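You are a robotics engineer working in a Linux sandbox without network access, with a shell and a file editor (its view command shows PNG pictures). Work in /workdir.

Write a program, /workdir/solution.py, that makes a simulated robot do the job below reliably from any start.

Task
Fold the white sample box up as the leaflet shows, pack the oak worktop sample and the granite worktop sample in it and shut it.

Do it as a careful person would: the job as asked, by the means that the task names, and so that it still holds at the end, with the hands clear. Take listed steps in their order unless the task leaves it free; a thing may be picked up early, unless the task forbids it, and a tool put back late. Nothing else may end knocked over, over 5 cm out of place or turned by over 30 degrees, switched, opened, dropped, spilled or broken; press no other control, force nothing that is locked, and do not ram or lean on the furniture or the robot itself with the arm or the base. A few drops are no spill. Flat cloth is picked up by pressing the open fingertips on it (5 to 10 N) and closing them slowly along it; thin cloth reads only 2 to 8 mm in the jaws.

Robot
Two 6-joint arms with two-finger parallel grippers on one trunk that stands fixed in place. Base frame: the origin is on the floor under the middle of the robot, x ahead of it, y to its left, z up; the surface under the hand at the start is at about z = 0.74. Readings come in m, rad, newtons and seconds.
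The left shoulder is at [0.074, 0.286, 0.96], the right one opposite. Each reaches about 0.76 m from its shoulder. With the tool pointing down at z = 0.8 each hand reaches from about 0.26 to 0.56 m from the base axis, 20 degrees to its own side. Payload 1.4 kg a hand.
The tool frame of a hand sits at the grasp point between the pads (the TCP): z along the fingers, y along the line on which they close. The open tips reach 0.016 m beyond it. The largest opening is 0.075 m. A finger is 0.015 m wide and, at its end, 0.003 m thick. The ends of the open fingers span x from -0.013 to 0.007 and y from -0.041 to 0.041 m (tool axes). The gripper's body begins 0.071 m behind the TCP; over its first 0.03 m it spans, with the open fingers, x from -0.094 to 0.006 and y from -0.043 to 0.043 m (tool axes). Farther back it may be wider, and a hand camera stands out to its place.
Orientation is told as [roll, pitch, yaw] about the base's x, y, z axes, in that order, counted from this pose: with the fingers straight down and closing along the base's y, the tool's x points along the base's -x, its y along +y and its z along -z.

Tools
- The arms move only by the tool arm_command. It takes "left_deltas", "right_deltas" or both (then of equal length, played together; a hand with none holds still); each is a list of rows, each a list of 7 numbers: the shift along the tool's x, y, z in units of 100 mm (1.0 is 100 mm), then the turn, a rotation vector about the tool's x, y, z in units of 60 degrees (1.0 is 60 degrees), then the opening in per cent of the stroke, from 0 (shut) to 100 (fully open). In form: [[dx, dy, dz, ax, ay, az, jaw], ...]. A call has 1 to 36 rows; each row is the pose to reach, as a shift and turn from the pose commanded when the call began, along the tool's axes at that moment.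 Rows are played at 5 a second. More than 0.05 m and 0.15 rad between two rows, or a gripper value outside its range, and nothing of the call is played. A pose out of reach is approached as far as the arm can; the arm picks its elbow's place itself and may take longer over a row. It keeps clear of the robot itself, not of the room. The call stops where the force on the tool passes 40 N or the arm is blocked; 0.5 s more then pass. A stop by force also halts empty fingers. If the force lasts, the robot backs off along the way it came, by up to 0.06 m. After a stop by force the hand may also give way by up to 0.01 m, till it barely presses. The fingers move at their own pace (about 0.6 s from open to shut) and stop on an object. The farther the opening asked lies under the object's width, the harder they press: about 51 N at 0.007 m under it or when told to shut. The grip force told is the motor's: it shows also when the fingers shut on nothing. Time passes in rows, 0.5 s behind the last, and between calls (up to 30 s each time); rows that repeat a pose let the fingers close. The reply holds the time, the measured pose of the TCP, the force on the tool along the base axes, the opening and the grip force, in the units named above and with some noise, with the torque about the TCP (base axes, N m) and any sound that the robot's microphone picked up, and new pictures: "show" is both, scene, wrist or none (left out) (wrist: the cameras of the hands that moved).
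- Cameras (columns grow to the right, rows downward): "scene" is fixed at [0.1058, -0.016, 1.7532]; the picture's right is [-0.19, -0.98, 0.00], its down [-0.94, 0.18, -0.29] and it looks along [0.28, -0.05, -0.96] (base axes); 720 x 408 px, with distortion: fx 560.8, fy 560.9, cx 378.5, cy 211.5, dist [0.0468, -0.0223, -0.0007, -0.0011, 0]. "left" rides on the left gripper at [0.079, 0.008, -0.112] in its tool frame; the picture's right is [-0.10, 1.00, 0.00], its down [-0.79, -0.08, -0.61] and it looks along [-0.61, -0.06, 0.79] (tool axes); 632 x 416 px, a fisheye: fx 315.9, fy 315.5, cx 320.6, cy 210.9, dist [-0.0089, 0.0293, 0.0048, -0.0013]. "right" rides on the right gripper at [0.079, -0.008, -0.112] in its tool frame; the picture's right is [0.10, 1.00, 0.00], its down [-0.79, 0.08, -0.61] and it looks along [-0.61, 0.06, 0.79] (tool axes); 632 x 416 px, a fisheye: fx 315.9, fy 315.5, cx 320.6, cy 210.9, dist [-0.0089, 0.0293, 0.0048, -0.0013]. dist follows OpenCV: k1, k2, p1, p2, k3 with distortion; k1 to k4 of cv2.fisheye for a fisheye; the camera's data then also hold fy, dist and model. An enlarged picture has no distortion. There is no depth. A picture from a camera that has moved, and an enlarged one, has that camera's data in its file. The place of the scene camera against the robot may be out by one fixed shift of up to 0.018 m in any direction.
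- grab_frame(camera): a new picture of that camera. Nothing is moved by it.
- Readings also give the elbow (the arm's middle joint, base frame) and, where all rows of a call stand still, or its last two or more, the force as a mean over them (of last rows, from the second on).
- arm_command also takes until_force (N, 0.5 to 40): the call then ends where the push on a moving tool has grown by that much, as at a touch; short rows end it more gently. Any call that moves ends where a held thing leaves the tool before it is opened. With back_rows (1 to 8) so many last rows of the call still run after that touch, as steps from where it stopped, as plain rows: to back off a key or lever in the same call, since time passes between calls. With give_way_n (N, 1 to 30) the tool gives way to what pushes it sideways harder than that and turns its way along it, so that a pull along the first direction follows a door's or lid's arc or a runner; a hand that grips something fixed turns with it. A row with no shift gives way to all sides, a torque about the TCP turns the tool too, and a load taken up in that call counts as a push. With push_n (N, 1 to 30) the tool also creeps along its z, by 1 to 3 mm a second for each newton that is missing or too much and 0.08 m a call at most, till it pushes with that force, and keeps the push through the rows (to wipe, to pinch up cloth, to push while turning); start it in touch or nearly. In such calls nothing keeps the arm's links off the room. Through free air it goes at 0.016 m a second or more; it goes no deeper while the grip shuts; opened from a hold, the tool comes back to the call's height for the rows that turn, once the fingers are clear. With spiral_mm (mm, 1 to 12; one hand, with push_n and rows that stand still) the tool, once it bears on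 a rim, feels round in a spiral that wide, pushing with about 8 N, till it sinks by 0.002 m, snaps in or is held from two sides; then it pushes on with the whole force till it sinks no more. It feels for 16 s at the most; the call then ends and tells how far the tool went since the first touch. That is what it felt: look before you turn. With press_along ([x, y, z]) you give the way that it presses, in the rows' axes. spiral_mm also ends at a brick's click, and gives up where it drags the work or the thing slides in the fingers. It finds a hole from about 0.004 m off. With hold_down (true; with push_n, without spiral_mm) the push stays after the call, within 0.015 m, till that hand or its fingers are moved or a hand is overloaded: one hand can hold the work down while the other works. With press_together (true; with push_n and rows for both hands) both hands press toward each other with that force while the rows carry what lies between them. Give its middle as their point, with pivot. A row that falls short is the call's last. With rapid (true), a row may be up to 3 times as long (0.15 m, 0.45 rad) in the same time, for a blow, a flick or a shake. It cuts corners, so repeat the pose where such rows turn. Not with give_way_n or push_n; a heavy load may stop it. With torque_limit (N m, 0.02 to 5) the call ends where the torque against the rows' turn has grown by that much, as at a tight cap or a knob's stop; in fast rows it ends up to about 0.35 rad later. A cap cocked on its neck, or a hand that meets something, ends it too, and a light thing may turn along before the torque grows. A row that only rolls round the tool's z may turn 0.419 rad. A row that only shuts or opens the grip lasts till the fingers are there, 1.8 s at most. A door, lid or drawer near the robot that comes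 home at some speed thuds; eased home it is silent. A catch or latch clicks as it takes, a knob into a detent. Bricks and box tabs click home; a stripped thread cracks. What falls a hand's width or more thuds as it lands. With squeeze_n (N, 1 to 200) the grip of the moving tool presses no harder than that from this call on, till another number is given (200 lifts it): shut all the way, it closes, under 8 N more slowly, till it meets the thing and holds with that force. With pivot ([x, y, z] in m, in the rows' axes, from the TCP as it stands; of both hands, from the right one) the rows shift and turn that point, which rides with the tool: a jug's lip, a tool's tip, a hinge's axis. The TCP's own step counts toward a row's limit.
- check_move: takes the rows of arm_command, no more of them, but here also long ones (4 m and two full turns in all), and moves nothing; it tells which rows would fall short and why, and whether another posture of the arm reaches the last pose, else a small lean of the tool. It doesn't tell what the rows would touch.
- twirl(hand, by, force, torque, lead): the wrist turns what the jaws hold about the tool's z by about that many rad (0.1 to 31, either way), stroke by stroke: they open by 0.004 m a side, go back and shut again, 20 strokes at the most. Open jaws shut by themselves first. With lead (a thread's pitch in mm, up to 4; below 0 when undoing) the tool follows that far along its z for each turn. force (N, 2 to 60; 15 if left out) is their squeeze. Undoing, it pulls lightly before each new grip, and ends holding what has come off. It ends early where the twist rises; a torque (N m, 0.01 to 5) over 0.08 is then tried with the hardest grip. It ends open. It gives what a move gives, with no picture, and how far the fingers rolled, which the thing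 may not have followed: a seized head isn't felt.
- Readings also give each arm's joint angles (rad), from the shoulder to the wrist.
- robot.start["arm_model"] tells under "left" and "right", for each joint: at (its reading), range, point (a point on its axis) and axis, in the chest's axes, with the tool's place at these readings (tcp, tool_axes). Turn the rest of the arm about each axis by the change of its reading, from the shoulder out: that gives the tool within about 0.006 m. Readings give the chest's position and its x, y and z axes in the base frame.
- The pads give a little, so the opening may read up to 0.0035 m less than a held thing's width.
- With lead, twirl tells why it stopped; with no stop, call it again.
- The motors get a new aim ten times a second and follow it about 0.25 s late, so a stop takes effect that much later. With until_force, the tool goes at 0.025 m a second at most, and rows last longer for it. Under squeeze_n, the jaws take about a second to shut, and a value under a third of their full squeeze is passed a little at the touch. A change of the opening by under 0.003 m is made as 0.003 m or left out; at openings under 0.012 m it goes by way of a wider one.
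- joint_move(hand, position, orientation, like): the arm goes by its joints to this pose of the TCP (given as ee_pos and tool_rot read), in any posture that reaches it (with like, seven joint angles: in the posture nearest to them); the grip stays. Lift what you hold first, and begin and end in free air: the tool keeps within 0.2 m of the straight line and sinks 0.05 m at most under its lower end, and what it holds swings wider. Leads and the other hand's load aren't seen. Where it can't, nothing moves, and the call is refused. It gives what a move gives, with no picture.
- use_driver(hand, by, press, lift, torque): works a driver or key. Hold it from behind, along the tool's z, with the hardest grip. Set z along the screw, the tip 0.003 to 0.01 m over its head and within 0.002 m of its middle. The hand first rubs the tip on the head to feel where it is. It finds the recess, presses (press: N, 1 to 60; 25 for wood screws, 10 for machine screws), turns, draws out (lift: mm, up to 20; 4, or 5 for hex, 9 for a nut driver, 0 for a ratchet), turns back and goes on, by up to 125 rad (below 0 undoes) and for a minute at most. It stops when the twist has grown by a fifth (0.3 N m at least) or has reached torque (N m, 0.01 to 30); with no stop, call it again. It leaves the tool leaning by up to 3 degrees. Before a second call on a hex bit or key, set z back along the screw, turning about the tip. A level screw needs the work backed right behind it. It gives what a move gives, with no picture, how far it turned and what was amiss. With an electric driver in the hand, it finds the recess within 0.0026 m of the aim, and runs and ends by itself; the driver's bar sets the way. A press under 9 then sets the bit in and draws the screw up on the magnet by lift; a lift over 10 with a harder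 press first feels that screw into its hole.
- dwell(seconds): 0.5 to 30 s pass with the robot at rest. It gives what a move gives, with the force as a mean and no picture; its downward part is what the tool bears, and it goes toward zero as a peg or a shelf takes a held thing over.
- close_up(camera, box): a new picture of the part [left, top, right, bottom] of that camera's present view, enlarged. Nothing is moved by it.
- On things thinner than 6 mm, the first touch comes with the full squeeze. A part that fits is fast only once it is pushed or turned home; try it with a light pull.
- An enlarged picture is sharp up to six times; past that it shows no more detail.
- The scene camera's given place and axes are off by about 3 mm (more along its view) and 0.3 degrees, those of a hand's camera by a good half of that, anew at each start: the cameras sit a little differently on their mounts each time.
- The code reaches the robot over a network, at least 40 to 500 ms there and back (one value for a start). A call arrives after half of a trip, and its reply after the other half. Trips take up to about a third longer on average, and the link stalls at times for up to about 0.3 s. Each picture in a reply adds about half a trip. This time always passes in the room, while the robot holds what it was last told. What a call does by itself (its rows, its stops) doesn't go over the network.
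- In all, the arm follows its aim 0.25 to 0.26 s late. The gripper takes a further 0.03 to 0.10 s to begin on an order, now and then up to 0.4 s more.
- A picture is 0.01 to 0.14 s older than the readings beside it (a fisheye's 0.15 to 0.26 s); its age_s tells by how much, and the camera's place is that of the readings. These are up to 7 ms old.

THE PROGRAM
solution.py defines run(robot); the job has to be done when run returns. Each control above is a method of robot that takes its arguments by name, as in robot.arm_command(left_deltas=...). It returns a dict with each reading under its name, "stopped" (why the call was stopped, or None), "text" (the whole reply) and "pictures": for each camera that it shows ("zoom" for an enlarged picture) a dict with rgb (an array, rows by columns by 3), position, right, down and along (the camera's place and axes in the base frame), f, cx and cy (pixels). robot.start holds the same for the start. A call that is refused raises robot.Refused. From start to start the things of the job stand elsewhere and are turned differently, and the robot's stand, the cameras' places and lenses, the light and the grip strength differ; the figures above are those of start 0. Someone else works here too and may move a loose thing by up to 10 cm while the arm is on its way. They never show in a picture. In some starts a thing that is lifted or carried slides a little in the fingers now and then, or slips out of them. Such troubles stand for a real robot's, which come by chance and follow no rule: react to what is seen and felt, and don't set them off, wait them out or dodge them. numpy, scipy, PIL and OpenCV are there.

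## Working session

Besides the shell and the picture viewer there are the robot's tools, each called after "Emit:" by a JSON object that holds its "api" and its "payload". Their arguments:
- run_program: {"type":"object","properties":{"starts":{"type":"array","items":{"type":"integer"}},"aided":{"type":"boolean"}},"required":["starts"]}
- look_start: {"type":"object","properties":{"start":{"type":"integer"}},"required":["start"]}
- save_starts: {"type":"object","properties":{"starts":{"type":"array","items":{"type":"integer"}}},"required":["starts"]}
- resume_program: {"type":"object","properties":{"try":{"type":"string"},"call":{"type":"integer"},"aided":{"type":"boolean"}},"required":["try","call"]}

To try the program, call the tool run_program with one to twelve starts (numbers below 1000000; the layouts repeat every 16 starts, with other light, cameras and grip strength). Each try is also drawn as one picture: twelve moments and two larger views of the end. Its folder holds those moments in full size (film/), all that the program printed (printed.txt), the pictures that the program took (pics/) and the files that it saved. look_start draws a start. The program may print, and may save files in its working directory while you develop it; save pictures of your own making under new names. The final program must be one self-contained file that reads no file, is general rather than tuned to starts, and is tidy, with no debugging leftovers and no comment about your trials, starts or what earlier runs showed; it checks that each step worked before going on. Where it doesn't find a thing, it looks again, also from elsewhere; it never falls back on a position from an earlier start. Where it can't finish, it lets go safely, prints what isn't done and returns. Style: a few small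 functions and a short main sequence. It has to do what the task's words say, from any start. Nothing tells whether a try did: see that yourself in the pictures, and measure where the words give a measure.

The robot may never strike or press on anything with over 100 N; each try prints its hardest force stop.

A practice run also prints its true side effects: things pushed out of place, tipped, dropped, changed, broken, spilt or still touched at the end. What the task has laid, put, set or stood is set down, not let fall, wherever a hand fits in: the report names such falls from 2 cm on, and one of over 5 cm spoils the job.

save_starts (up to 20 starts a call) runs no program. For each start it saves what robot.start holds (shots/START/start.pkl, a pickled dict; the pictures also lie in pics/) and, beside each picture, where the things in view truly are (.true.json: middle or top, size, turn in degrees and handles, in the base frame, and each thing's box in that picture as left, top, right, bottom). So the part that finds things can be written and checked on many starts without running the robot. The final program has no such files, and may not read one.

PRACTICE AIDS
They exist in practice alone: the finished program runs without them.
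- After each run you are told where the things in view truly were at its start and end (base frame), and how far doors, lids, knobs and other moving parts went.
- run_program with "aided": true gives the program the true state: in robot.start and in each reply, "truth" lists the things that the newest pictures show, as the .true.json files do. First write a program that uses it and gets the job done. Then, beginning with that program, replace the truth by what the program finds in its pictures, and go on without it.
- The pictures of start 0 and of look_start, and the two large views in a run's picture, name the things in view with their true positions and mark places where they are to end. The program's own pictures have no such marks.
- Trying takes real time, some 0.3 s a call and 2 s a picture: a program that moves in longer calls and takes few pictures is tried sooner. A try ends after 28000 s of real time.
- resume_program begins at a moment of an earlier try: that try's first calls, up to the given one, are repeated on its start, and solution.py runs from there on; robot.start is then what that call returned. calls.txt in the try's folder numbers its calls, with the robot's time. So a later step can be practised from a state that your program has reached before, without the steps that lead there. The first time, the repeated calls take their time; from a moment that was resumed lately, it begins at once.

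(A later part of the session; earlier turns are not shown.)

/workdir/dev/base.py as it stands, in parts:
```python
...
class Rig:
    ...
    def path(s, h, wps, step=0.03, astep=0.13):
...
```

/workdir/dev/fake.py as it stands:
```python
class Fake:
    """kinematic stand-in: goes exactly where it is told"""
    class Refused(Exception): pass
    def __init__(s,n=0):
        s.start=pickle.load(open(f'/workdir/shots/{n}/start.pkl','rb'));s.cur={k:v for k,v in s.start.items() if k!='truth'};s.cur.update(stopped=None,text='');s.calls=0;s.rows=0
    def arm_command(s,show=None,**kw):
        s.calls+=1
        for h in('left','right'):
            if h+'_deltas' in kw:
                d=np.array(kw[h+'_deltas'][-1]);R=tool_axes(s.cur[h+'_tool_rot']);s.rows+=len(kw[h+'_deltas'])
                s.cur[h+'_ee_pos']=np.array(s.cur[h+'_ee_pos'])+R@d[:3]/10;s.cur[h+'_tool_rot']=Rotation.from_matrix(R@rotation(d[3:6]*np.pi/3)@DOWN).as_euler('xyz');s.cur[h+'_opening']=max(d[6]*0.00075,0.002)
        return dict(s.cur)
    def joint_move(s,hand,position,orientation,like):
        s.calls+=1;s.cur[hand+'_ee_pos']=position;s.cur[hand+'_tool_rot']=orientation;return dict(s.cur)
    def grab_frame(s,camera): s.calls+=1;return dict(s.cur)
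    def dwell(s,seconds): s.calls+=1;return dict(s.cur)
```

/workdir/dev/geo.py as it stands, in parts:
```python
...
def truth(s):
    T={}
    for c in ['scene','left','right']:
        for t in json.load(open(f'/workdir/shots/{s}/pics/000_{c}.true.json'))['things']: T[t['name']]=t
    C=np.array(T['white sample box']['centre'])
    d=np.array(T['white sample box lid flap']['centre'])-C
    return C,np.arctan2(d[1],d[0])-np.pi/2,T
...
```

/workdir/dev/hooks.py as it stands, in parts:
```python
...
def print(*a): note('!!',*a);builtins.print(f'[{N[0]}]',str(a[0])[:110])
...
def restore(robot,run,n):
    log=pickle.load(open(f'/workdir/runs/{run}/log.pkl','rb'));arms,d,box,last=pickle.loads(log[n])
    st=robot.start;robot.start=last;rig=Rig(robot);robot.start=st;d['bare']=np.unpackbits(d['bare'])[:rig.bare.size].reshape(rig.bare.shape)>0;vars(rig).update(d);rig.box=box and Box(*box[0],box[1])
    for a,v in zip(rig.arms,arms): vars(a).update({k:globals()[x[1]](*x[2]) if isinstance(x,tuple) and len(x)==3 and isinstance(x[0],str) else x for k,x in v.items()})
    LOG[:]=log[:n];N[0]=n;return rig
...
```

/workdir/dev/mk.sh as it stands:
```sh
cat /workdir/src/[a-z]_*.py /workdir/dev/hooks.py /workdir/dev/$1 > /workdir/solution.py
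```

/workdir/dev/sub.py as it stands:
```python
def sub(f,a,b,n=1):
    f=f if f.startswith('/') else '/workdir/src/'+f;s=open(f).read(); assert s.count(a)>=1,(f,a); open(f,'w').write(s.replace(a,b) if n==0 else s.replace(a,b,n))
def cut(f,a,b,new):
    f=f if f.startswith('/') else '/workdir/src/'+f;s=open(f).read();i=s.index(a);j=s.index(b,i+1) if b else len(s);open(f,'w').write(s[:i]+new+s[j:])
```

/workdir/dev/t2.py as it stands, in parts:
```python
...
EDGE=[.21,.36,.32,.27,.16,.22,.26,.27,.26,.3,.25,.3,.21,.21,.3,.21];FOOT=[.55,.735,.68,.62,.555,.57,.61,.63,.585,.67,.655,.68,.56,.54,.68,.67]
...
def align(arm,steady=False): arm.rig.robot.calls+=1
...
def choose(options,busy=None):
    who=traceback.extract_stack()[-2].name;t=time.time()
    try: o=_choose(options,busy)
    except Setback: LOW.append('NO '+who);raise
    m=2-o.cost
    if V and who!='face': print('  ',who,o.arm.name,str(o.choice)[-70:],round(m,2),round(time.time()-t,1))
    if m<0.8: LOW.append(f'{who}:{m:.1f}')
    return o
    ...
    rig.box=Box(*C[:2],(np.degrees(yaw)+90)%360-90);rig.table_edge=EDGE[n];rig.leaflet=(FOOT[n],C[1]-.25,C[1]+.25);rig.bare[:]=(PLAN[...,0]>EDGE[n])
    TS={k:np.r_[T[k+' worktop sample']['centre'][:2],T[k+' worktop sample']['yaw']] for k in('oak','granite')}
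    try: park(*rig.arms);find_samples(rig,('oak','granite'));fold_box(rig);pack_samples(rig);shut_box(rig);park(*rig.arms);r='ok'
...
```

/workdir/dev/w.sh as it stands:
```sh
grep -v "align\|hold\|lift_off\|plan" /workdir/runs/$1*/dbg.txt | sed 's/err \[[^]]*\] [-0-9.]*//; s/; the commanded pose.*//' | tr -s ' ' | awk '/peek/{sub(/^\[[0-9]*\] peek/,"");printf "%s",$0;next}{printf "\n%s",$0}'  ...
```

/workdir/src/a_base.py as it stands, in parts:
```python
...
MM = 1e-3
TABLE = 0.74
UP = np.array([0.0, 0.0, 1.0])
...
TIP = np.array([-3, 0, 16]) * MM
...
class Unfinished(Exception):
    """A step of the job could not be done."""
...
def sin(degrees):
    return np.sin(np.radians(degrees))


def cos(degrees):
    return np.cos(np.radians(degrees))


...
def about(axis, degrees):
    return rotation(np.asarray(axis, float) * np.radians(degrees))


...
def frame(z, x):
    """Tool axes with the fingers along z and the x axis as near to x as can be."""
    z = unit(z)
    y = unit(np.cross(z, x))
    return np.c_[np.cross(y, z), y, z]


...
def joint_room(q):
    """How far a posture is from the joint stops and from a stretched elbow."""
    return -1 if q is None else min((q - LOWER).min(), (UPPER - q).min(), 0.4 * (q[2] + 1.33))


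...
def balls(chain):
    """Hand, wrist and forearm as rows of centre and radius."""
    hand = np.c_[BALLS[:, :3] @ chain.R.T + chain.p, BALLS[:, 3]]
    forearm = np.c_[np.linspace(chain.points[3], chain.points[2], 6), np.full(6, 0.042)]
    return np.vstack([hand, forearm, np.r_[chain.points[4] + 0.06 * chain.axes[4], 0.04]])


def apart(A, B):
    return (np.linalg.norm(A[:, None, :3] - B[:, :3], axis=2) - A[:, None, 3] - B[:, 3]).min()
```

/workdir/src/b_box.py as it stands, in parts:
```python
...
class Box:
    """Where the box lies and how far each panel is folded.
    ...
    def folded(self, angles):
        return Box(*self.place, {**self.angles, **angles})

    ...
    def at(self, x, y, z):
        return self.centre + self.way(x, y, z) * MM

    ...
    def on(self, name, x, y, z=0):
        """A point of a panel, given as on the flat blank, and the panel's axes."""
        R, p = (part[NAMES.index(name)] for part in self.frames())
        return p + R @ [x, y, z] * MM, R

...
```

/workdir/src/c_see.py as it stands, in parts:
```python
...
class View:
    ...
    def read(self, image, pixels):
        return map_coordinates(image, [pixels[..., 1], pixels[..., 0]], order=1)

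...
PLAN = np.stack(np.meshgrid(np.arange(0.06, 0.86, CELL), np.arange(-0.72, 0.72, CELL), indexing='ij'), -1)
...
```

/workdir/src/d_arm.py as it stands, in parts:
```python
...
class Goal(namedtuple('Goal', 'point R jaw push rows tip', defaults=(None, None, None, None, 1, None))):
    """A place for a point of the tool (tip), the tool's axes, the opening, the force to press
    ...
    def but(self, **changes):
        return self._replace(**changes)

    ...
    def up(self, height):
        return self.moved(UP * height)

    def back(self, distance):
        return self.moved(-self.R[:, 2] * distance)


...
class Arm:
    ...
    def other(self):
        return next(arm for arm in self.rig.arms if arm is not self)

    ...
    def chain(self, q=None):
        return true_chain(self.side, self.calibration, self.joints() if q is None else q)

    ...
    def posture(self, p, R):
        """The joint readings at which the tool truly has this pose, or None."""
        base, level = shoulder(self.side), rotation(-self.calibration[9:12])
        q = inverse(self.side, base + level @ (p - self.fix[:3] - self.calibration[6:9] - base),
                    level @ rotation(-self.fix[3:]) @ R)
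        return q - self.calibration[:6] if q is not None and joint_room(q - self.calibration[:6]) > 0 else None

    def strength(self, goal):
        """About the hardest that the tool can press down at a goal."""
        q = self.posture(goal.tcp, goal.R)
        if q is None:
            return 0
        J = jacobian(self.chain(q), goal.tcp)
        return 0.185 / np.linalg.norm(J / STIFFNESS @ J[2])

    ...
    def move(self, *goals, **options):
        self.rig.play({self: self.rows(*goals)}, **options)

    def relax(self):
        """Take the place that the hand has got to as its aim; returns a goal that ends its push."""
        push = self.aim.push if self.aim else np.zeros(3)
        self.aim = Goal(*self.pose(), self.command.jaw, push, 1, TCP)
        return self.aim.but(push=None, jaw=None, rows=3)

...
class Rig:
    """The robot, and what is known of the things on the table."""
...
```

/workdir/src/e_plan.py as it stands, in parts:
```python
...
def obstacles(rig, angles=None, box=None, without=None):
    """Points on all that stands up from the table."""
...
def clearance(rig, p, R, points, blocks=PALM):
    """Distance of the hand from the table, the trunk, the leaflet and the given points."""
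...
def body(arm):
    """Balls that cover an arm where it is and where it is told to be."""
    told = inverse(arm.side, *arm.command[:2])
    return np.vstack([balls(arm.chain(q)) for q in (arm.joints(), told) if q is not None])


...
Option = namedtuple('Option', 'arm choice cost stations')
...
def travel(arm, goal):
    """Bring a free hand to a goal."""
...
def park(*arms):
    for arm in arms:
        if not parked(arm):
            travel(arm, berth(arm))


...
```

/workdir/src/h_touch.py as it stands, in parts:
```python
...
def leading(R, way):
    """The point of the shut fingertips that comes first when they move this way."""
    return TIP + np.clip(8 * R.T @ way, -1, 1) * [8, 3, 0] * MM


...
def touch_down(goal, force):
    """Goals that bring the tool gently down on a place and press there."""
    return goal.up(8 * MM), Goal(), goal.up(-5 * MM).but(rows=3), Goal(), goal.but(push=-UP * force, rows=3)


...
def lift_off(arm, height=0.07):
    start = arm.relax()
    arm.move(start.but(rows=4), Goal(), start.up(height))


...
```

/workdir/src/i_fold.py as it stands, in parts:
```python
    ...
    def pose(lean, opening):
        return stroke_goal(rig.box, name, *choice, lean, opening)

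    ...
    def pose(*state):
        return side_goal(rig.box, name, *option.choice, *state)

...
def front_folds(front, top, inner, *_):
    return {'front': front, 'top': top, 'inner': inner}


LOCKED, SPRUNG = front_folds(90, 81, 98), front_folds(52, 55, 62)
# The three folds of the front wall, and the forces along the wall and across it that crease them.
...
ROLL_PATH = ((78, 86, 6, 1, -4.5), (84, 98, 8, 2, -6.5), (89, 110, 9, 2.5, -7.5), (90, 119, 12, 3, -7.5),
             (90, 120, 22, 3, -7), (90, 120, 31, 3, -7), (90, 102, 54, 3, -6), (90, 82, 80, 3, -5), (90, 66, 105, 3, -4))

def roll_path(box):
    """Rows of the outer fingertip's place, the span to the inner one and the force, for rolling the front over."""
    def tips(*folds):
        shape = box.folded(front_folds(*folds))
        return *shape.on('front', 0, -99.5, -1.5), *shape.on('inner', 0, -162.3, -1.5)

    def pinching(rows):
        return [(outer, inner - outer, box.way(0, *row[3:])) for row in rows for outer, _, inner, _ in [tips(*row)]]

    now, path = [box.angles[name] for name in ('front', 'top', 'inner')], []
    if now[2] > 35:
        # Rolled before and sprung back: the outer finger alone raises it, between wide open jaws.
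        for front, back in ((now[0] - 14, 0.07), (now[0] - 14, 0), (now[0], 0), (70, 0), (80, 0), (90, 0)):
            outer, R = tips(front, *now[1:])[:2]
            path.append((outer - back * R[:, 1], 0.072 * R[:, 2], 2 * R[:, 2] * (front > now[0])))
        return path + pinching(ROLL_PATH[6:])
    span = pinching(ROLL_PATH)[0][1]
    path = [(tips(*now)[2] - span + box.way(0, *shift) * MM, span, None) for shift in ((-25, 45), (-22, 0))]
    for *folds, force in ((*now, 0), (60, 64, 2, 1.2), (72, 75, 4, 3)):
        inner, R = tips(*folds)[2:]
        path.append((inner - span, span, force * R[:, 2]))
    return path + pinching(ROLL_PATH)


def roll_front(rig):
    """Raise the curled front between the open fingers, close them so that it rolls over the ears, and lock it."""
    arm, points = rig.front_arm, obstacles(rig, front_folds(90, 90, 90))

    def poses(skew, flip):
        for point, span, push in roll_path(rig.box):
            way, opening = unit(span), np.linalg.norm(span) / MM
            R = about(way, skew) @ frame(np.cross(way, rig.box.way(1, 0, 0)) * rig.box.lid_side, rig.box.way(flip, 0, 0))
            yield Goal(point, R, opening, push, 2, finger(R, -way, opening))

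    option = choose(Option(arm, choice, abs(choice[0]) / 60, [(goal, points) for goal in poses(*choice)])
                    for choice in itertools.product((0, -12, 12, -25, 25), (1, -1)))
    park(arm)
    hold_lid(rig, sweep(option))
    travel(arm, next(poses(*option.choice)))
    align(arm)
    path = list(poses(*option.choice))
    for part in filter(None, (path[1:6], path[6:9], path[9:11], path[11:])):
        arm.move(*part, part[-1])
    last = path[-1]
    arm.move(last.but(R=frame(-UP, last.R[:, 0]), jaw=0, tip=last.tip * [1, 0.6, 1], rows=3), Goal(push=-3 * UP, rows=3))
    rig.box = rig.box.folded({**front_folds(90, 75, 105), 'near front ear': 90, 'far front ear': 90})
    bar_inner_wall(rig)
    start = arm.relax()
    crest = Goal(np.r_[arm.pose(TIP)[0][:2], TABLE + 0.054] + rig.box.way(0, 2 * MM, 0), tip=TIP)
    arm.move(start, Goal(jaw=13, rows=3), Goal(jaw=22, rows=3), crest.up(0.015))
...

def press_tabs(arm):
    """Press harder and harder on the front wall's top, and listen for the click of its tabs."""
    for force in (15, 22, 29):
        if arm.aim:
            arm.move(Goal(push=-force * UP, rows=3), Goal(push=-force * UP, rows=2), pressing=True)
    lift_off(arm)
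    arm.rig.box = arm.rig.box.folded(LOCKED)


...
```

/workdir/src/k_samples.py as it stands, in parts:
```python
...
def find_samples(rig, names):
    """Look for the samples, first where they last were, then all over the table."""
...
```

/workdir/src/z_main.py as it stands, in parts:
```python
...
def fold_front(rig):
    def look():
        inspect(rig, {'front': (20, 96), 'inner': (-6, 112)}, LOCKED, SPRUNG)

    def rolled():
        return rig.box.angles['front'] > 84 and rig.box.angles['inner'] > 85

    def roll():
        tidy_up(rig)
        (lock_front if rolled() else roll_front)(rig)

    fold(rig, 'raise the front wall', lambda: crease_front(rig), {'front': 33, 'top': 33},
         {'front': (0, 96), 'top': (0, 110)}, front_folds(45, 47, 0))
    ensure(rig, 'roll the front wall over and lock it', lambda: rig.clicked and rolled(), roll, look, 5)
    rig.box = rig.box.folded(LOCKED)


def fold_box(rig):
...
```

```bash
cd /workdir/dev && cat > t7.py <<'E'
import sys;sys.argv=['x','[]']
exec(open('t2.py').read())
def bar_inner_wall(rig):
  arm=rig.lid_arm;o=arm.other;pts=obstacles(rig);print('front tool x along',(rig.box.axes.T@o.aim.R[:,0]).round(1))
  for px,flip,skew in itertools.product((0,30),(1,-1),(0,)):
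    R0=about(rig.box.way(0,1,0),skew)@frame(-UP,rig.box.way(flip,0,0));q0=o.posture(rig.box.at(px,-73,40),R0)
    if q0 is None: print(px,flip,'no');continue
    busy=balls(o.chain(q0));out=[]
    for x,lean,heading,spin in itertools.product((-72,),(30,40,50),(30,45,60,75),(1,-1)):
        way = rig.box.way(-sin(heading), cos(heading), 0)
        R = frame(-UP * cos(lean) - way * sin(lean), np.cross(way,UP)*spin*rig.box.lid_side)
        g=Goal(rig.box.at(x,-70,53),R,0,push=-20*UP,tip=leading(R,-UP));q=arm.posture(g.tcp,g.R)
        if q is None: continue
        r=[joint_room(q)*100,clearance(rig,g.tcp,g.R,pts)*1e3,apart(balls(arm.chain(q)),busy)*1e3,arm.strength(g)]
        if r[2]>0: out.append(f'{lean},{heading},{spin}:{np.int32(r).tolist()}')
    print(px,flip,round(joint_room(q0),2),' '.join(out).replace(', ',' '))
  raise Unfinished('x')
for n in (8,13,1):
    rig=Rig(Fake(n));C,yaw,T=truth(n)
    rig.box=Box(*C[:2],(np.degrees(yaw)+90)%360-90);rig.table_edge=EDGE[n];rig.leaflet=(FOOT[n],C[1]-.25,C[1]+.25);rig.bare[:]=(PLAN[...,0]>EDGE[n])
    TS={k:np.r_[T[k+' worktop sample']['centre'][:2],T[k+' worktop sample']['yaw']] for k in('oak','granite')}
    try: park(*rig.arms);find_samples(rig,('oak','granite'));fold_box(rig)
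    except Unfinished: print(n,rig.box.place)
E
python t7.py
```

```text
front tool x along [-1. -0.  0.]
0 1 no
0 -1 0.51 50,30,1:[56 7 8 21] 50,30,-1:[56 0 12 21] 50,45,1:[76 -10 7 24] 50,45,-1:[32 -8 11 19] 50,60,1:[69 -17 7 28] 50,60,-1:[6 -6 9 20] 50,75,1:[59 -11 6 33]
30 1 no
30 -1 0.44 30,45,1:[62 11 1 28] 30,60,1:[56 9 2 32] 30,75,1:[48 17 2 36] 40,30,1:[56 14 15 22] 40,30,-1:[57 9 7 22] 40,45,1:[70 -1 16 25] 40,45,-1:[30 3 10 21] 40,60,1:[63 -5 16 29] 40,60,-1:[2 9 12 21] 40,75,1:[54 1 15 33] 50,30,1:[56 7 24 21] 50,30,-1:[56 0 17 21] 50,45,1:[76 -10 25 24] 50,45,-1:[32 -8 20 19] 50,60,1:[69 -17 25 28] 50,60,-1:[6 -6 22 20] 50,75,1:[59 -11 25 33]
8 [ 0.4 -0.   3. ]
front tool x along [-1. -0.  0.]
0 1 no
0 -1 0.59 50,30,1:[62 -29 8 22] 50,30,-1:[50 -36 12 21] 50,45,1:[78 -47 7 26] 50,45,-1:[26 -39 11 20] 50,60,1:[70 -54 7 31] 50,75,1:[60 -48 6 35]
30 1 no
30 -1 0.53 30,45,1:[65 -17 1 30] 30,60,1:[58 -17 2 34] 30,75,1:[50 -17 2 39] 40,30,1:[64 -22 15 24] 40,30,-1:[51 -17 7 23] 40,45,1:[72 -38 16 27] 40,45,-1:[23 -17 10 22] 40,60,1:[65 -41 16 32] 40,75,1:[55 -35 15 36] 50,30,1:[62 -29 24 22] 50,30,-1:[50 -36 17 21] 50,45,1:[78 -47 25 26] 50,45,-1:[26 -39 20 20] 50,60,1:[70 -54 25 31] 50,75,1:[60 -48 25 35]
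13 [ 0.4 -0.   3. ]
front tool x along [-1. -0.  0.]
0 1 no
0 -1 0.37 50,30,1:[47 22 8 19] 50,30,-1:[63 21 12 20] 50,45,1:[70 10 7 21] 50,45,-1:[40 19 11 19] 50,60,1:[65 10 7 25] 50,60,-1:[16 23 9 19] 50,75,1:[55 10 6 29]
30 1 no
30 -1 0.25 30,45,1:[56 50 1 25] 30,60,1:[50 61 2 28] 30,75,1:[42 70 2 32] 40,30,1:[47 32 15 21] 40,30,-1:[65 32 7 22] 40,45,1:[65 43 16 23] 40,45,-1:[39 30 10 20] 40,60,1:[59 46 16 26] 40,60,-1:[12 33 12 20] 40,75,1:[50 46 15 29] 50,30,1:[47 22 24 19] 50,30,-1:[63 21 17 20] 50,45,1:[70 10 25 21] 50,45,-1:[40 19 20 19] 50,60,1:[65 10 25 25] 50,60,-1:[16 23 22 19] 50,75,1:[55 10 25 29]
1 [ 0.4 -0.   3. ]
```

```bash
cd /workdir && cat > /tmp/p.py <<'E'
import sys;sys.path.insert(0,'/workdir/dev')
from sub import *
cut('i_fold.py','    bar_inner_wall(rig)\n','def press_tabs','''    bear_on_wall(rig)
    start = arm.relax()
    crest = Goal(np.r_[arm.pose(TIP)[0][:2], TABLE + 0.054] + rig.box.way(0, 2 * MM, 0), tip=TIP)
    arm.move(start, Goal(jaw=12, rows=4), Goal(jaw=22, rows=3))
    start = arm.other.relax()
    arm.other.move(start, start.back(0.06))
    arm.move(crest.up(0.015), Goal(jaw=4, rows=6), *touch_down(crest, 13))
    press_tabs(arm)


def bear_on_wall(rig):
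    """Bear on the pinched wall's inner edge with the free hand, so that the tabs go in as the pinch ends."""
    arm, box = rig.lid_arm, rig.box
    corner = Goal(box.at(-62, -69, 53.5), frame(box.way(0, -sin(50), -cos(50)), box.way(1, 0, 0)), 5, tip=TIP)
    lift_off(arm)
    travel(arm, corner.back(0.06))
    align(arm, steady=True)
    arm.move(corner.back(0.01), Goal(), corner.back(-0.004).but(rows=3), corner.but(push=box.way(0, -6, -16), rows=5), 
             Goal(push=box.way(0, -6, -16), rows=2))


''')
E
python /tmp/p.py; sed -i 's/roll, look, 5)/roll, look, 1)/' src/z_main.py; cat > dev/h2.py <<'E'
FROM=('097_start8',215);WATCH=('roll_front','lock_front');ASSIST=False
def main(rig):
    fold_front(rig)
E
sh dev/mk.sh h2.py; sed -i 's/roll, look, 1)/roll, look, 5)/' src/z_main.py; cd dev; python t2.py '[8,12,13,1]' | cut -c1-150
```

```text
roll the front wall over and lock it: a pose is out of reach; looking again
8 a pose is out of reach ['fold_front', 'ensure', 'ensure', 'roll', 'roll_front', 'bear_on_wall', 'travel'] ['plan_stroke:0.5'] 148 1829 5
roll the front wall over and lock it: a pose is out of reach; looking again
12 a pose is out of reach ['fold_front', 'ensure', 'ensure', 'roll', 'roll_front', 'bear_on_wall', 'travel'] ['oak>[0.41, 0.44]'] 155 1823 5
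13 ok ['NO plan_stroke', 'granite>[0.45, -0.44]', 'fold_ear:0.7', 'oak>[0.32, -0.03]', 'granite>[0.39, -0.03]'] 345 4034 11
roll the front wall over and lock it: a pose is out of reach; looking again
1 a pose is out of reach ['fold_front', 'ensure', 'ensure', 'roll', 'roll_front', 'bear_on_wall', 'travel'] ['granite>[0.45, -0.45]', 'fold_ear:0.4'] 
```

Emit:
{"api": "resume_program", "payload": {"try": "097_start8", "call": 215, "aided": true}}

```text
start 8: the program ran to its end; ended at 673 s after 31 calls; force stops 0; side effects: none; picture: runs/106_start8/film.png
truly, at the start (base frame, m): white sample box middle [0.435, -0.031, 0.741], turned 4.0 degrees; oak worktop sample middle [0.518, 0.355, 0.75], turned 154.0 degrees; white sample box inside top [0.435, -0.03, 0.743], turned 4.0 degrees; granite worktop sample middle [0.533, -0.407, 0.75], turned 36.0 degrees; white sample box left lid wing middle [0.321, 0.162, 0.741], turned to 0.0 degrees (shut 90.0, open 0.0); white sample box left front ear middle [0.331, -0.141, 0.741], turned to -0.0 degrees (shut 90.0, open 0.0); white sample box lid middle [0.421, 0.165, 0.741], turned to 0.0 degrees (shut 90.0, open 0.0); white sample box lid flap middle [0.415, 0.257, 0.741], turned to 0.0 degrees (shut 90.0, open 0.0); white sample box inner wall middle [0.446, -0.188, 0.741], turned to 0.0 degrees (shut 90.0, open 0.0); white sample box wall top middle [0.444, -0.16, 0.741], turned to -0.0 degrees (shut 90.0, open 0.0); white sample box left back ear middle [0.317, 0.061, 0.741], turned to 0.0 degrees (shut 90.0, open 0.0); white sample box back wall middle [0.428, 0.07, 0.741], turned to -0.0 degrees (shut 90.0, open 0.0); white sample box front wall middle [0.442, -0.132, 0.741],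 turned to -0.0 degrees (shut 90.0, open 0.0); white sample box left side middle [0.324, -0.039, 0.741], turned to 0.0 degrees (shut 90.0, open 0.0); white sample box right lid wing middle [0.521, 0.176, 0.741], turned to 0.0 degrees (shut 90.0, open 0.0); white sample box right back ear middle [0.539, 0.077, 0.741], turned to 0.0 degrees (shut 90.0, open 0.0)
truly, at the end (base frame, m): white sample box middle [0.386, -0.037, 0.741], turned 1.0 degrees; oak worktop sample middle [0.518, 0.355, 0.75], turned 154.0 degrees; white sample box inside top [0.386, -0.035, 0.743], turned 1.0 degrees; granite worktop sample middle [0.533, -0.407, 0.75], turned 36.0 degrees; white sample box inner wall middle [0.388, -0.118, 0.791], turned to 63.9 degrees (shut 90.0, open 0.0); white sample box left front ear middle [0.33, -0.113, 0.767], turned to 87.6 degrees (shut 90.0, open 0.0); white sample box wall top middle [0.389, -0.142, 0.784], turned to 54.6 degrees (shut 90.0, open 0.0); white sample box left side middle [0.299, -0.039, 0.766], turned to 88.1 degrees (shut 90.0, open 0.0); white sample box front wall middle [0.388, -0.129, 0.761], turned to 52.5 degrees (shut 90.0, open 0.0); white sample box right front ear middle [0.446, -0.111, 0.767], turned to 86.1 degrees (shut 90.0, open 0.0); white sample box left back ear middle [0.289, 0.06, 0.766], turned to -14.4 degrees (shut 90.0, open 0.0); white sample box right side middle [0.473, -0.035, 0.766], turned to 88.3 degrees (shut 90.0, open 0.0); white sample box back wall middle [0.383, 0.064, 0.741], turned to -0.0 degrees (shut 90.0, open 0.0); white sample box lid flap middle [0.379, 0.251, 0.742], turned to 0.1 degrees (shut 90.0, open 0.0); white sample box right back ear middle [0.476, 0.065, 0.766], turned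 to -11.8 degrees (shut 90.0, open 0.0); white sample box left lid wing middle [0.28, 0.161, 0.742], turned to 0.1 degrees (shut 90.0, open 0.0)
truly, parts that move: white sample box left lid wing turns from 90 (shut) to 0 (open) degrees: 0 at the start, 0 to 0.1 on the way, 0.1 at the end; white sample box left front ear turns from 90 (shut) to 0 (open) degrees: -0 at the start, -0 to 92.5 on the way, 87.6 at the end; white sample box lid turns from 90 (shut) to 0 (open) degrees: 0 at the start, 0 to 0 on the way, -0 at the end; white sample box lid flap turns from 90 (shut) to 0 (open) degrees: 0 at the start, 0 to 0.1 on the way, 0.1 at the end; white sample box inner wall turns from 90 (shut) to 0 (open) degrees: 0 at the start, 0 to 110.8 on the way, 63.9 at the end; white sample box wall top turns from 90 (shut) to 0 (open) degrees: -0 at the start, -0 to 98 on the way, 54.6 at the end; white sample box left back ear turns from 90 (shut) to 0 (open) degrees: 0 at the start, -14.4 to 0 on the way, -14.4 at the end; white sample box back wall turns from 90 (shut) to 0 (open) degrees: -0 at the start, -0 to 0.5 on the way, -0 at the end
[236] roll the front wall over and lock it: a pose is out of reach; looking again
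[246] END could not roll the front wall over and lock it
```

```bash
cd /workdir && sh dev/w.sh 106 | tail -n +6 | head -24; grep align runs/106*/dbg.txt
```

```text
[229] roll_front r [ -5. -78.7 22.6] aim [ -0. -78. 24.4] F [-1.7 -6.6 8. ] o 23.2 inner=58.7
[231] roll_front r [ -4.5 -75.8 22.9] aim [ -0. -78. 24.4] F [ 0.9 -2.7 3.3] o 16.1 top=77.7 inner=88.1
[233] roll_front r [ -3.3 -78.7 22.7] aim [ -0. -78. 24.4] F [1.7 0.5 2.1] o 8.5 top=69.3 inner=110.8 nfe=89.6 ffe=89.6 
[236] !! roll the front wall over and lock it: a pose is out of reach; looking again
[246] see front=53/52 inner=64/64 moved [ 0.5 -3.8 -0.1] 0.88 0.83
[246] !! END could not roll the front wall over and lock it
[246] Traceback (most recent call last):
 File "solution.py", line 2036, in run
 try: main(rig)
 ~~~~^^^^^
 File "solution.py", line 2042, in main
 fold_front(rig)
 ~~~~~~~~~~^^^^^
 File "solution.py", line 1890, in fold_front
 ensure(rig, 'roll the front wall over and lock it', lambda: rig.clicked and rolled(), roll, look, 1)
 ~~~~~~^^^^^^^^^^^^^^^^^^^^^^^^^^^^^^^^^^^^^^^^^^^^^^^^^^^^^^^^^^^^^^^^^^^^^^^^^^^^^^^^^^^^^^^^^^^^^^
 File "solution.py", line 1801, in ensure
 raise Unfinished(f'could not {what}')
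<run_path>.Unfinished: could not roll the front wall over and lock it

[246] real 51

[218]  align hold l [-0.3 -0.4 -0. ] [ 0.2  0.2 -0.3 -0.4 -0.2  0. ] err [3.2 1.3] -0.5
[222]  align roll_front r [-1.5  2.   0.1] [-0.3  1.1 -1.3  0.2 -0.5  0. ] err [1.7 3.2] -0.4
```

```bash
cd /workdir && cat > /tmp/p.py <<'E'
import sys;sys.path.insert(0,'/workdir/dev')
from sub import *
cut('i_fold.py','def bear_on_wall','def press_tabs','''def bear_on_wall(rig):
    """Bear on the pinched wall's inner edge with the free hand, so that the tabs go in as the pinch ends."""
    arm, box, points = rig.lid_arm, rig.box, obstacles(rig)
    push = box.way(0, -6, -16)

    def options():
        for x, lean, heading, spin in itertools.product((-68, -58, 58), (50, 58, 66), (0, 10, 20, 30, -15), (1, -1)):
            way = box.way(sin(heading), -cos(heading), 0)
            goal = Goal(box.at(x, -69, 53.5), frame(way * sin(lean) - UP * cos(lean), spin * np.cross(way, UP)), 5, tip=TIP)
            yield Option(arm, goal, lean / 100 - 0.5, [(goal.back(0.06), points), (goal.but(push=push), points)])

    edge = choose(options(), body(arm.other)).choice
    lift_off(arm)
    travel(arm, edge.back(0.06))
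    align(arm, steady=True)
    arm.move(edge.back(0.01), Goal(), edge.back(-0.004).but(rows=3), edge.but(push=push, rows=5), Goal(push=push, rows=2))


''')
sub('/workdir/dev/t2.py',"    if m<0.8:","    if who=='bear_on_wall': LOW.append(f'{m:.1f} {(o.arm.rig.box.axes.T@o.choice.R)[:,[2,0]].T.round(2).tolist()} {(o.arm.rig.box.axes.T@(o.choice.point-o.arm.rig.box.centre))[0]:.3f} {o.arm.strength(o.choice):.0f}')\n    if m<0.8:")
E
python /tmp/p.py; cd dev; python t2.py '[8,12,13,1,4]' | cut -c1-250
```

```text
8 ok ['plan_stroke:0.5', '1.3 [[0.0, -0.85, -0.53], [-1.0, -0.0, -0.0]] -0.068 29', 'fold_ear:0.7', 'oak>[0.36, -0.03]', 'granite>[0.43, -0.04]'] 331 3959 10
12 ok ['oak>[0.41, 0.44]', '1.3 [[0.0, -0.85, -0.53], [-1.0, -0.0, 0.0]] -0.068 30', 'fold_ear:0.7', 'oak>[0.41, 0.03]', 'granite>[0.34, 0.03]'] 341 3970 10
13 ok ['NO plan_stroke', 'granite>[0.45, -0.44]', '1.0 [[0.0, -0.77, -0.64], [-1.0, -0.0, 0.0]] -0.058 29', 'fold_ear:0.7', 'oak>[0.32, -0.03]', 'granite>[0.39, -0.03]'] 345 4058 10
fold the far back ear in: no way to reach it; looking again
1 no way to reach it ['ensure', 'ensure', 'prepared_action', '<lambda>', 'fold_ear', 'choose', 'choose'] ['granite>[0.45, -0.45]', 'fold_ear:0.4', '1.4 [[0.13, -0.75, -0.64], [-0.98, -0.17, 0.0]] -0.068 25', 'fold_ear:0.7', 'NO fold_ear'] 183 2006 5
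4 ok ['granite>[0.41, -0.46]', '1.2 [[0.0, -0.85, -0.53], [-1.0, -0.0, -0.0]] -0.068 30', 'fold_ear:0.7', 'oak>[0.33, -0.03]', 'granite>[0.4, -0.03]'] 345 3988 10
```

```bash
cd /workdir && sed -i 's/roll, look, 5)/roll, look, 2)/' src/z_main.py; sh dev/mk.sh h2.py; sed -i 's/roll, look, 2)/roll, look, 5)/' src/z_main.py; sed -i 's/| tr -s/| grep -v "^  File\\|^    \\|Traceback\\|^<run" | tr -s/' dev/w.sh
```

```text
(no output)
```

Emit:
{"api": "resume_program", "payload": {"try": "106_start8", "call": 246, "aided": true}}

```text
start 8: the program ran to its end; ended at 830 s after 82 calls; force stops 0; side effects: none; picture: runs/107_start8/film.png
truly, at the start (base frame, m): white sample box middle [0.435, -0.031, 0.741], turned 4.0 degrees; oak worktop sample middle [0.518, 0.355, 0.75], turned 154.0 degrees; white sample box inside top [0.435, -0.03, 0.743], turned 4.0 degrees; granite worktop sample middle [0.533, -0.407, 0.75], turned 36.0 degrees; white sample box left lid wing middle [0.321, 0.162, 0.741], turned to 0.0 degrees (shut 90.0, open 0.0); white sample box left front ear middle [0.331, -0.141, 0.741], turned to -0.0 degrees (shut 90.0, open 0.0); white sample box lid middle [0.421, 0.165, 0.741], turned to 0.0 degrees (shut 90.0, open 0.0); white sample box lid flap middle [0.415, 0.257, 0.741], turned to 0.0 degrees (shut 90.0, open 0.0); white sample box inner wall middle [0.446, -0.188, 0.741], turned to 0.0 degrees (shut 90.0, open 0.0); white sample box wall top middle [0.444, -0.16, 0.741], turned to -0.0 degrees (shut 90.0, open 0.0); white sample box left back ear middle [0.317, 0.061, 0.741], turned to 0.0 degrees (shut 90.0, open 0.0); white sample box back wall middle [0.428, 0.07, 0.741], turned to -0.0 degrees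 (shut 90.0, open 0.0); white sample box front wall middle [0.442, -0.132, 0.741], turned to -0.0 degrees (shut 90.0, open 0.0); white sample box left side middle [0.324, -0.039, 0.741], turned to 0.0 degrees (shut 90.0, open 0.0); white sample box right lid wing middle [0.521, 0.176, 0.741], turned to 0.0 degrees (shut 90.0, open 0.0); white sample box right back ear middle [0.539, 0.077, 0.741], turned to 0.0 degrees (shut 90.0, open 0.0)
truly, at the end (base frame, m): white sample box middle [0.39, -0.046, 0.741], turned 2.0 degrees; oak worktop sample middle [0.518, 0.355, 0.75], turned 154.0 degrees; white sample box inside top [0.39, -0.044, 0.743], turned 2.0 degrees; granite worktop sample middle [0.533, -0.407, 0.75], turned 36.0 degrees; white sample box inner wall middle [0.393, -0.137, 0.802], turned to 70.7 degrees (shut 90.0, open 0.0); white sample box left front ear middle [0.334, -0.122, 0.767], turned to 87.1 degrees (shut 90.0, open 0.0); white sample box wall top middle [0.393, -0.154, 0.783], turned to 16.2 degrees (shut 90.0, open 0.0); white sample box left side middle [0.303, -0.049, 0.766], turned to 87.4 degrees (shut 90.0, open 0.0); white sample box front wall middle [0.393, -0.138, 0.761], turned to 52.0 degrees (shut 90.0, open 0.0); white sample box right front ear middle [0.451, -0.12, 0.768], turned to 85.3 degrees (shut 90.0, open 0.0); white sample box left back ear middle [0.293, 0.051, 0.766], turned to -14.2 degrees (shut 90.0, open 0.0); white sample box right side middle [0.478, -0.044, 0.766], turned to 86.8 degrees (shut 90.0, open 0.0); white sample box back wall middle [0.387, 0.055, 0.742], turned to 0.2 degrees (shut 90.0, open 0.0); white sample box lid flap middle [0.382, 0.242, 0.742], turned to 1.2 degrees (shut 90.0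, open 0.0); white sample box right back ear middle [0.481, 0.057, 0.766], turned to -11.7 degrees (shut 90.0, open 0.0); white sample box left lid wing middle [0.284, 0.151, 0.742], turned to 0.5 degrees (shut 90.0, open 0.0)
truly, parts that move: white sample box left lid wing turns from 90 (shut) to 0 (open) degrees: 0 at the start, 0 to 0.5 on the way, 0.5 at the end; white sample box left front ear turns from 90 (shut) to 0 (open) degrees: -0 at the start, -0 to 98.4 on the way, 87.1 at the end; white sample box lid turns from 90 (shut) to 0 (open) degrees: 0 at the start, -0.6 to 6.9 on the way, 6.1 at the end; white sample box lid flap turns from 90 (shut) to 0 (open) degrees: 0 at the start, 0 to 1.2 on the way, 1.2 at the end; white sample box inner wall turns from 90 (shut) to 0 (open) degrees: 0 at the start, 0 to 124.7 on the way, 70.7 at the end; white sample box wall top turns from 90 (shut) to 0 (open) degrees: -0 at the start, -3.1 to 98 on the way, 16.2 at the end; white sample box left back ear turns from 90 (shut) to 0 (open) degrees: 0 at the start, -14.4 to 0 on the way, -14.2 at the end; white sample box back wall turns from 90 (shut) to 0 (open) degrees: -0 at the start, -3.8 to 8 on the way, 0.2 at the end
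[297] END could not roll the front wall over and lock it
```

```bash
cd /workdir && cat > /tmp/p.py <<'E'
import sys;sys.path.insert(0,'/workdir/dev')
from sub import *
sub('/workdir/dev/hooks.py',"    st=robot.start;","    assert abs(last['time_s']-robot.start['time_s'])<25,(last['time_s'],robot.start['time_s'])\n    st=robot.start;")
E
python /tmp/p.py; sed -i "s/^FROM=([^)]*)/FROM=('106_start8',246)/" dev/h2.py;  sed -i 's/roll, look, 5)/roll, look, 1)/' src/z_main.py; sh dev/mk.sh h2.py; sed -i 's/roll, look, 1)/roll, look, 5)/' src/z_main.py
```

```text
(no output)
```

Emit:
{"api": "resume_program", "payload": {"try": "106_start8", "call": 246, "aided": true}}

```text
start 8: the program ran to its end; ended at 748 s after 39 calls; force stops 0; side effects: none; picture: runs/108_start8/film.png
truly, at the start (base frame, m): white sample box middle [0.435, -0.031, 0.741], turned 4.0 degrees; oak worktop sample middle [0.518, 0.355, 0.75], turned 154.0 degrees; white sample box inside top [0.435, -0.03, 0.743], turned 4.0 degrees; granite worktop sample middle [0.533, -0.407, 0.75], turned 36.0 degrees; white sample box left lid wing middle [0.321, 0.162, 0.741], turned to 0.0 degrees (shut 90.0, open 0.0); white sample box left front ear middle [0.331, -0.141, 0.741], turned to -0.0 degrees (shut 90.0, open 0.0); white sample box lid middle [0.421, 0.165, 0.741], turned to 0.0 degrees (shut 90.0, open 0.0); white sample box lid flap middle [0.415, 0.257, 0.741], turned to 0.0 degrees (shut 90.0, open 0.0); white sample box inner wall middle [0.446, -0.188, 0.741], turned to 0.0 degrees (shut 90.0, open 0.0); white sample box wall top middle [0.444, -0.16, 0.741], turned to -0.0 degrees (shut 90.0, open 0.0); white sample box left back ear middle [0.317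, 0.061, 0.741], turned to 0.0 degrees (shut 90.0, open 0.0); white sample box back wall middle [0.428, 0.07, 0.741], turned to -0.0 degrees (shut 90.0, open 0.0); white sample box front wall middle [0.442, -0.132, 0.741], turned to -0.0 degrees (shut 90.0, open 0.0); white sample box left side middle [0.324, -0.039, 0.741], turned to 0.0 degrees (shut 90.0, open 0.0); white sample box right lid wing middle [0.521, 0.176, 0.741], turned to 0.0 degrees (shut 90.0, open 0.0); white sample box right back ear middle [0.539, 0.077, 0.741], turned to 0.0 degrees (shut 90.0, open 0.0)
truly, at the end (base frame, m): white sample box middle [0.384, -0.05, 0.742], turned 2.0 degrees; oak worktop sample middle [0.518, 0.355, 0.75], turned 154.0 degrees; white sample box inside top [0.384, -0.048, 0.743], turned 2.0 degrees; granite worktop sample middle [0.533, -0.407, 0.75], turned 36.0 degrees; white sample box inner wall middle [0.387, -0.136, 0.798], turned to 69.7 degrees (shut 90.0, open 0.0); white sample box left front ear middle [0.328, -0.126, 0.767], turned to 87.6 degrees (shut 90.0, open 0.0); white sample box wall top middle [0.388, -0.157, 0.784], turned to 32.0 degrees (shut 90.0, open 0.0); white sample box left side middle [0.297, -0.053, 0.766], turned to 87.8 degrees (shut 90.0, open 0.0); white sample box front wall middle [0.387, -0.142, 0.761], turned to 52.2 degrees (shut 90.0, open 0.0); white sample box right front ear middle [0.445, -0.124, 0.768], turned to 85.3 degrees (shut 90.0, open 0.0); white sample box left back ear middle [0.287, 0.047, 0.766], turned to -13.7 degrees (shut 90.0, open 0.0); white sample box right side middle [0.472, -0.047, 0.766], turned to 86.8 degrees (shut 90.0, open 0.0); white sample box back wall middle [0.381, 0.051,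 0.742], turned to -0.0 degrees (shut 90.0, open 0.0); white sample box lid flap middle [0.374, 0.239, 0.742], turned to 1.4 degrees (shut 90.0, open 0.0); white sample box right back ear middle [0.474, 0.053, 0.766], turned to -11.8 degrees (shut 90.0, open 0.0); white sample box left lid wing middle [0.277, 0.147, 0.742], turned to 1.3 degrees (shut 90.0, open 0.0)
truly, parts that move: white sample box left lid wing turns from 90 (shut) to 0 (open) degrees: 0 at the start, 0 to 2 on the way, 1.3 at the end; white sample box left front ear turns from 90 (shut) to 0 (open) degrees: -0 at the start, -0 to 90 on the way, 87.6 at the end; white sample box lid turns from 90 (shut) to 0 (open) degrees: 0 at the start, -1.1 to 5.4 on the way, 0 at the end; white sample box lid flap turns from 90 (shut) to 0 (open) degrees: 0 at the start, 0 to 1.4 on the way, 1.4 at the end; white sample box inner wall turns from 90 (shut) to 0 (open) degrees: 0 at the start, 0 to 122.3 on the way, 69.7 at the end; white sample box wall top turns from 90 (shut) to 0 (open) degrees: -0 at the start, -0 to 65.7 on the way, 32 at the end; white sample box left back ear turns from 90 (shut) to 0 (open) degrees: 0 at the start, -14.4 to 0 on the way, -13.7 at the end; white sample box back wall turns from 90 (shut) to 0 (open) degrees: -0 at the start, -4.6 to 4.9 on the way, -0 at the end
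[285] END could not roll the front wall over and lock it
```

```bash
cd /workdir && sh dev/w.sh 108 | head -30; grep align runs/108*/dbg.txt
```

```text
 
[254] roll_front r [ 0.6 -77.1 23.4] aim [ 0. -78. 24.4] F [-2.8 -5.1 1.5] o 72.2 inner=62.1 front=85.2 top=53.4 nfe=89.1 ffe=89.1 back=1.5
[256] STOP stopped in row 8 (right hand): the held thing left the tool
[257] roll_front r [ 0.4 -75.5 12.2] aim [ 0. -78. 24.4] F [ 2.5 -0.6 -1.7] o 13.2 front=90.4 inner=121.6 lid=1.8 top=52.2 ns=89.5 fs=89.4
[259] roll_front r [ 0.5 -78.1 9.5] aim [ 0. -78. 24.4] F [ 2.9 2.9 -3.7] o 8.5 lid=5.4 top=57.9 back=-4.6 inner=120.0 top=59.4 lid=-0.1 back=-2.0
[266] bear_on_wall l [-69.2 -56.3 15.6] aim [-68. -69. 53.5] F [0.5 0.6 7.3] o 5.5 
[268] roll_front r [ -4.9 -75.9 25.9] aim [ -3.9 -79. 27.9] F [-1.2 0. -0.5] o 22.4 inner=106.2 front=88.7 top=56.4 back=0.0
[270] roll_front l [-79.1 12.9 43.8] aim [-78.1 11.2 48.3] F [ 1.9 -2. -2.2] o 6.0 
[272] roll_front r [ 0.2 -79. 38.4] aim [ -0.8 -77.2 54. ] F [ 0.8 -0.3 0.8] o 8.5 inner=114.7 front=90.3 top=65.1 back=4.9 nw=2.0 lid=1.7
[274] press_tabs r [ -0.4 -77.7 35.9] aim [ -0.8 -77.2 54. ] F [-0.5 0.2 3.5] o 8.5 
[276] press_tabs r [ 1.3 -78.8 30.4] aim [ -0.8 -77.2 54. ] F [-0.1 0.4 7.2] o 8.5 back=3.0
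[278] press_tabs r [ -2.1 -79.4 15.6] aim [ -0.8 -77.2 54. ] F [3. 0. 7.1] o 8.5 back=0.3 lid=0.5 inner=117.3 top=62.4 back=-1.2
[285] see front=51/52 top=81/32* inner=26/70* ffe=90/85* moved [ -0.9 -13. 0.9] 0.86 0.76
[285] !! END could not roll the front wall over and lock it

[285] real 92

[249]  align hold l [-1.5 -0.5 -0.4] [-0.3  0.3 -0.6 -0.3 -0.2 -0.2] err [1.7 1. ] 0.1
[253]  align roll_front r [ 0.4 -1.   0.3] [-0.2 -0.6 -1.7  0.2 -0.3 -0.1] err [2.1 0. ] 0.4
[265]  align bear_on_wall l [0. 0. 0.] [-3.8  6.2  0.8  0.2 -0.2  0.8] err [5.1 2. ] -0.6
```

```bash
cd /workdir && cat > /tmp/p.py <<'E'
import sys;sys.path.insert(0,'/workdir/dev')
from sub import *
cut('i_fold.py','def bear_on_wall','def press_tabs','''def bear_on_wall(rig):
    """Lay the free hand's fingers across the pinched wall and bear on it, so that the tabs go in as the pinch ends."""
    arm, box, points = rig.lid_arm, rig.box, obstacles(rig)

    def options():
        for x, lean, heading, spin in itertools.product((-68, -58, 58), (62, 68), (0, 10, 20, 30, -15), (1, -1)):
            way = box.way(sin(heading), -cos(heading), 0)
            R = frame(way * sin(lean) - UP * cos(lean), spin * np.cross(way, UP))
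            goal = Goal(box.at(x, -78, 53), R, 0, tip=leading(R, -UP))
            yield Option(arm, goal, lean / 100 - 0.5, [(goal.back(0.06), points), (goal.up(8 * MM), points)])

    across = choose(options(), body(arm.other)).choice
    lift_off(arm)
    travel(arm, across.back(0.06))
    align(arm, steady=True)
    arm.move(across.back(0.02).up(8 * MM), *touch_down(across, 16), Goal(push=-16 * UP, rows=2))


''')
cut('i_fold.py','def roll_path(box)','def roll_front','''def roll_path(box):
    """Rows of the outer fingertip's place, the span to the inner one and the force, for rolling the front over."""
    def tips(*folds):
        shape = box.folded(front_folds(*folds))
        return shape.on('front', 0, -99.5, -1.5)[0], *shape.on('inner', 0, -162.3, -1.5)

    outer, inner, _ = tips(*ROLL_PATH[0])
    span, now = inner - outer, [box.angles[name] for name in ('front', 'top', 'inner')]
    path = [(tips(*now)[1] - span + box.way(0, *shift) * MM, span, None) for shift in ((-25, 45), (-22, 0))]
    for *folds, force in ((*now, 0), (60, 64, 2, 1.2), (72, 75, 4, 3)):
        _, inner, R = tips(*folds)
        path.append((inner - span, span, force * R[:, 2]))
    for row in ROLL_PATH:
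        outer, inner, _ = tips(*row)
        path.append((outer, inner - outer, box.way(0, *row[3:])))
    return path


''')
sub('i_fold.py','filter(None, (path[1:6], path[6:9], path[9:11], path[11:]))','(path[1:6], path[6:9], path[9:11], path[11:])')
sub('i_fold.py','front_folds(52, 55, 62)','front_folds(52, 45, 66)')
sub('z_main.py',"{'front': (20, 96), 'inner': (-6, 112)}, LOCKED, SPRUNG","{'front': (20, 96), 'top': (10, 96)}, LOCKED, SPRUNG")
sub('z_main.py',"rig.box.angles['inner'] > 85","rig.box.angles['top'] + rig.box.angles['inner'] > 160")
E
python /tmp/p.py; cd dev; python t2.py '[8,12,13,1,4]' | cut -c1-200; cd ..; sed -i "s/^FROM=([^)]*)/FROM=('097_start8',215)/" dev/h2.py;  sed -i 's/roll, look, 5)/roll, look, 1)/' src/z_main.py; sh dev/mk.sh h2.py; sed -i 's/roll, look, 1)/roll, look, 5)/' src/z_main.py
```

```text
8 ok ['plan_stroke:0.5', '1.2 [[0.15, -0.87, -0.47], [-0.98, -0.17, -0.0]] -0.068 25', 'fold_ear:0.7', 'oak>[0.36, -0.03]', 'granite>[0.43, -0.04]'] 332 3970 9
12 ok ['oak>[0.41, 0.44]', '1.1 [[0.0, -0.93, -0.37], [-1.0, 0.0, 0.0]] -0.068 30', 'fold_ear:0.7', 'oak>[0.41, 0.03]', 'granite>[0.34, 0.03]'] 341 3974 10
13 ok ['NO plan_stroke', 'granite>[0.45, -0.44]', '1.1 [[-0.0, -0.93, -0.37], [-1.0, -0.0, 0.0]] -0.068 30', 'fold_ear:0.7', 'oak>[0.32, -0.03]', 'granite>[0.39, -0.03]'] 346 4070 10
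fold the far back ear in: no way to reach it; looking again
1 no way to reach it ['ensure', 'ensure', 'prepared_action', '<lambda>', 'fold_ear', 'choose', 'choose'] ['granite>[0.45, -0.45]', 'fold_ear:0.4', '1.2 [[0.3, -0.83, -0.47], [-0.94, -0.34, 0.0]] -0.05
4 ok ['granite>[0.41, -0.46]', '1.1 [[-0.0, -0.93, -0.37], [-1.0, -0.0, 0.0]] -0.068 30', 'fold_ear:0.7', 'oak>[0.33, -0.03]', 'granite>[0.4, -0.03]'] 345 3992 10
```

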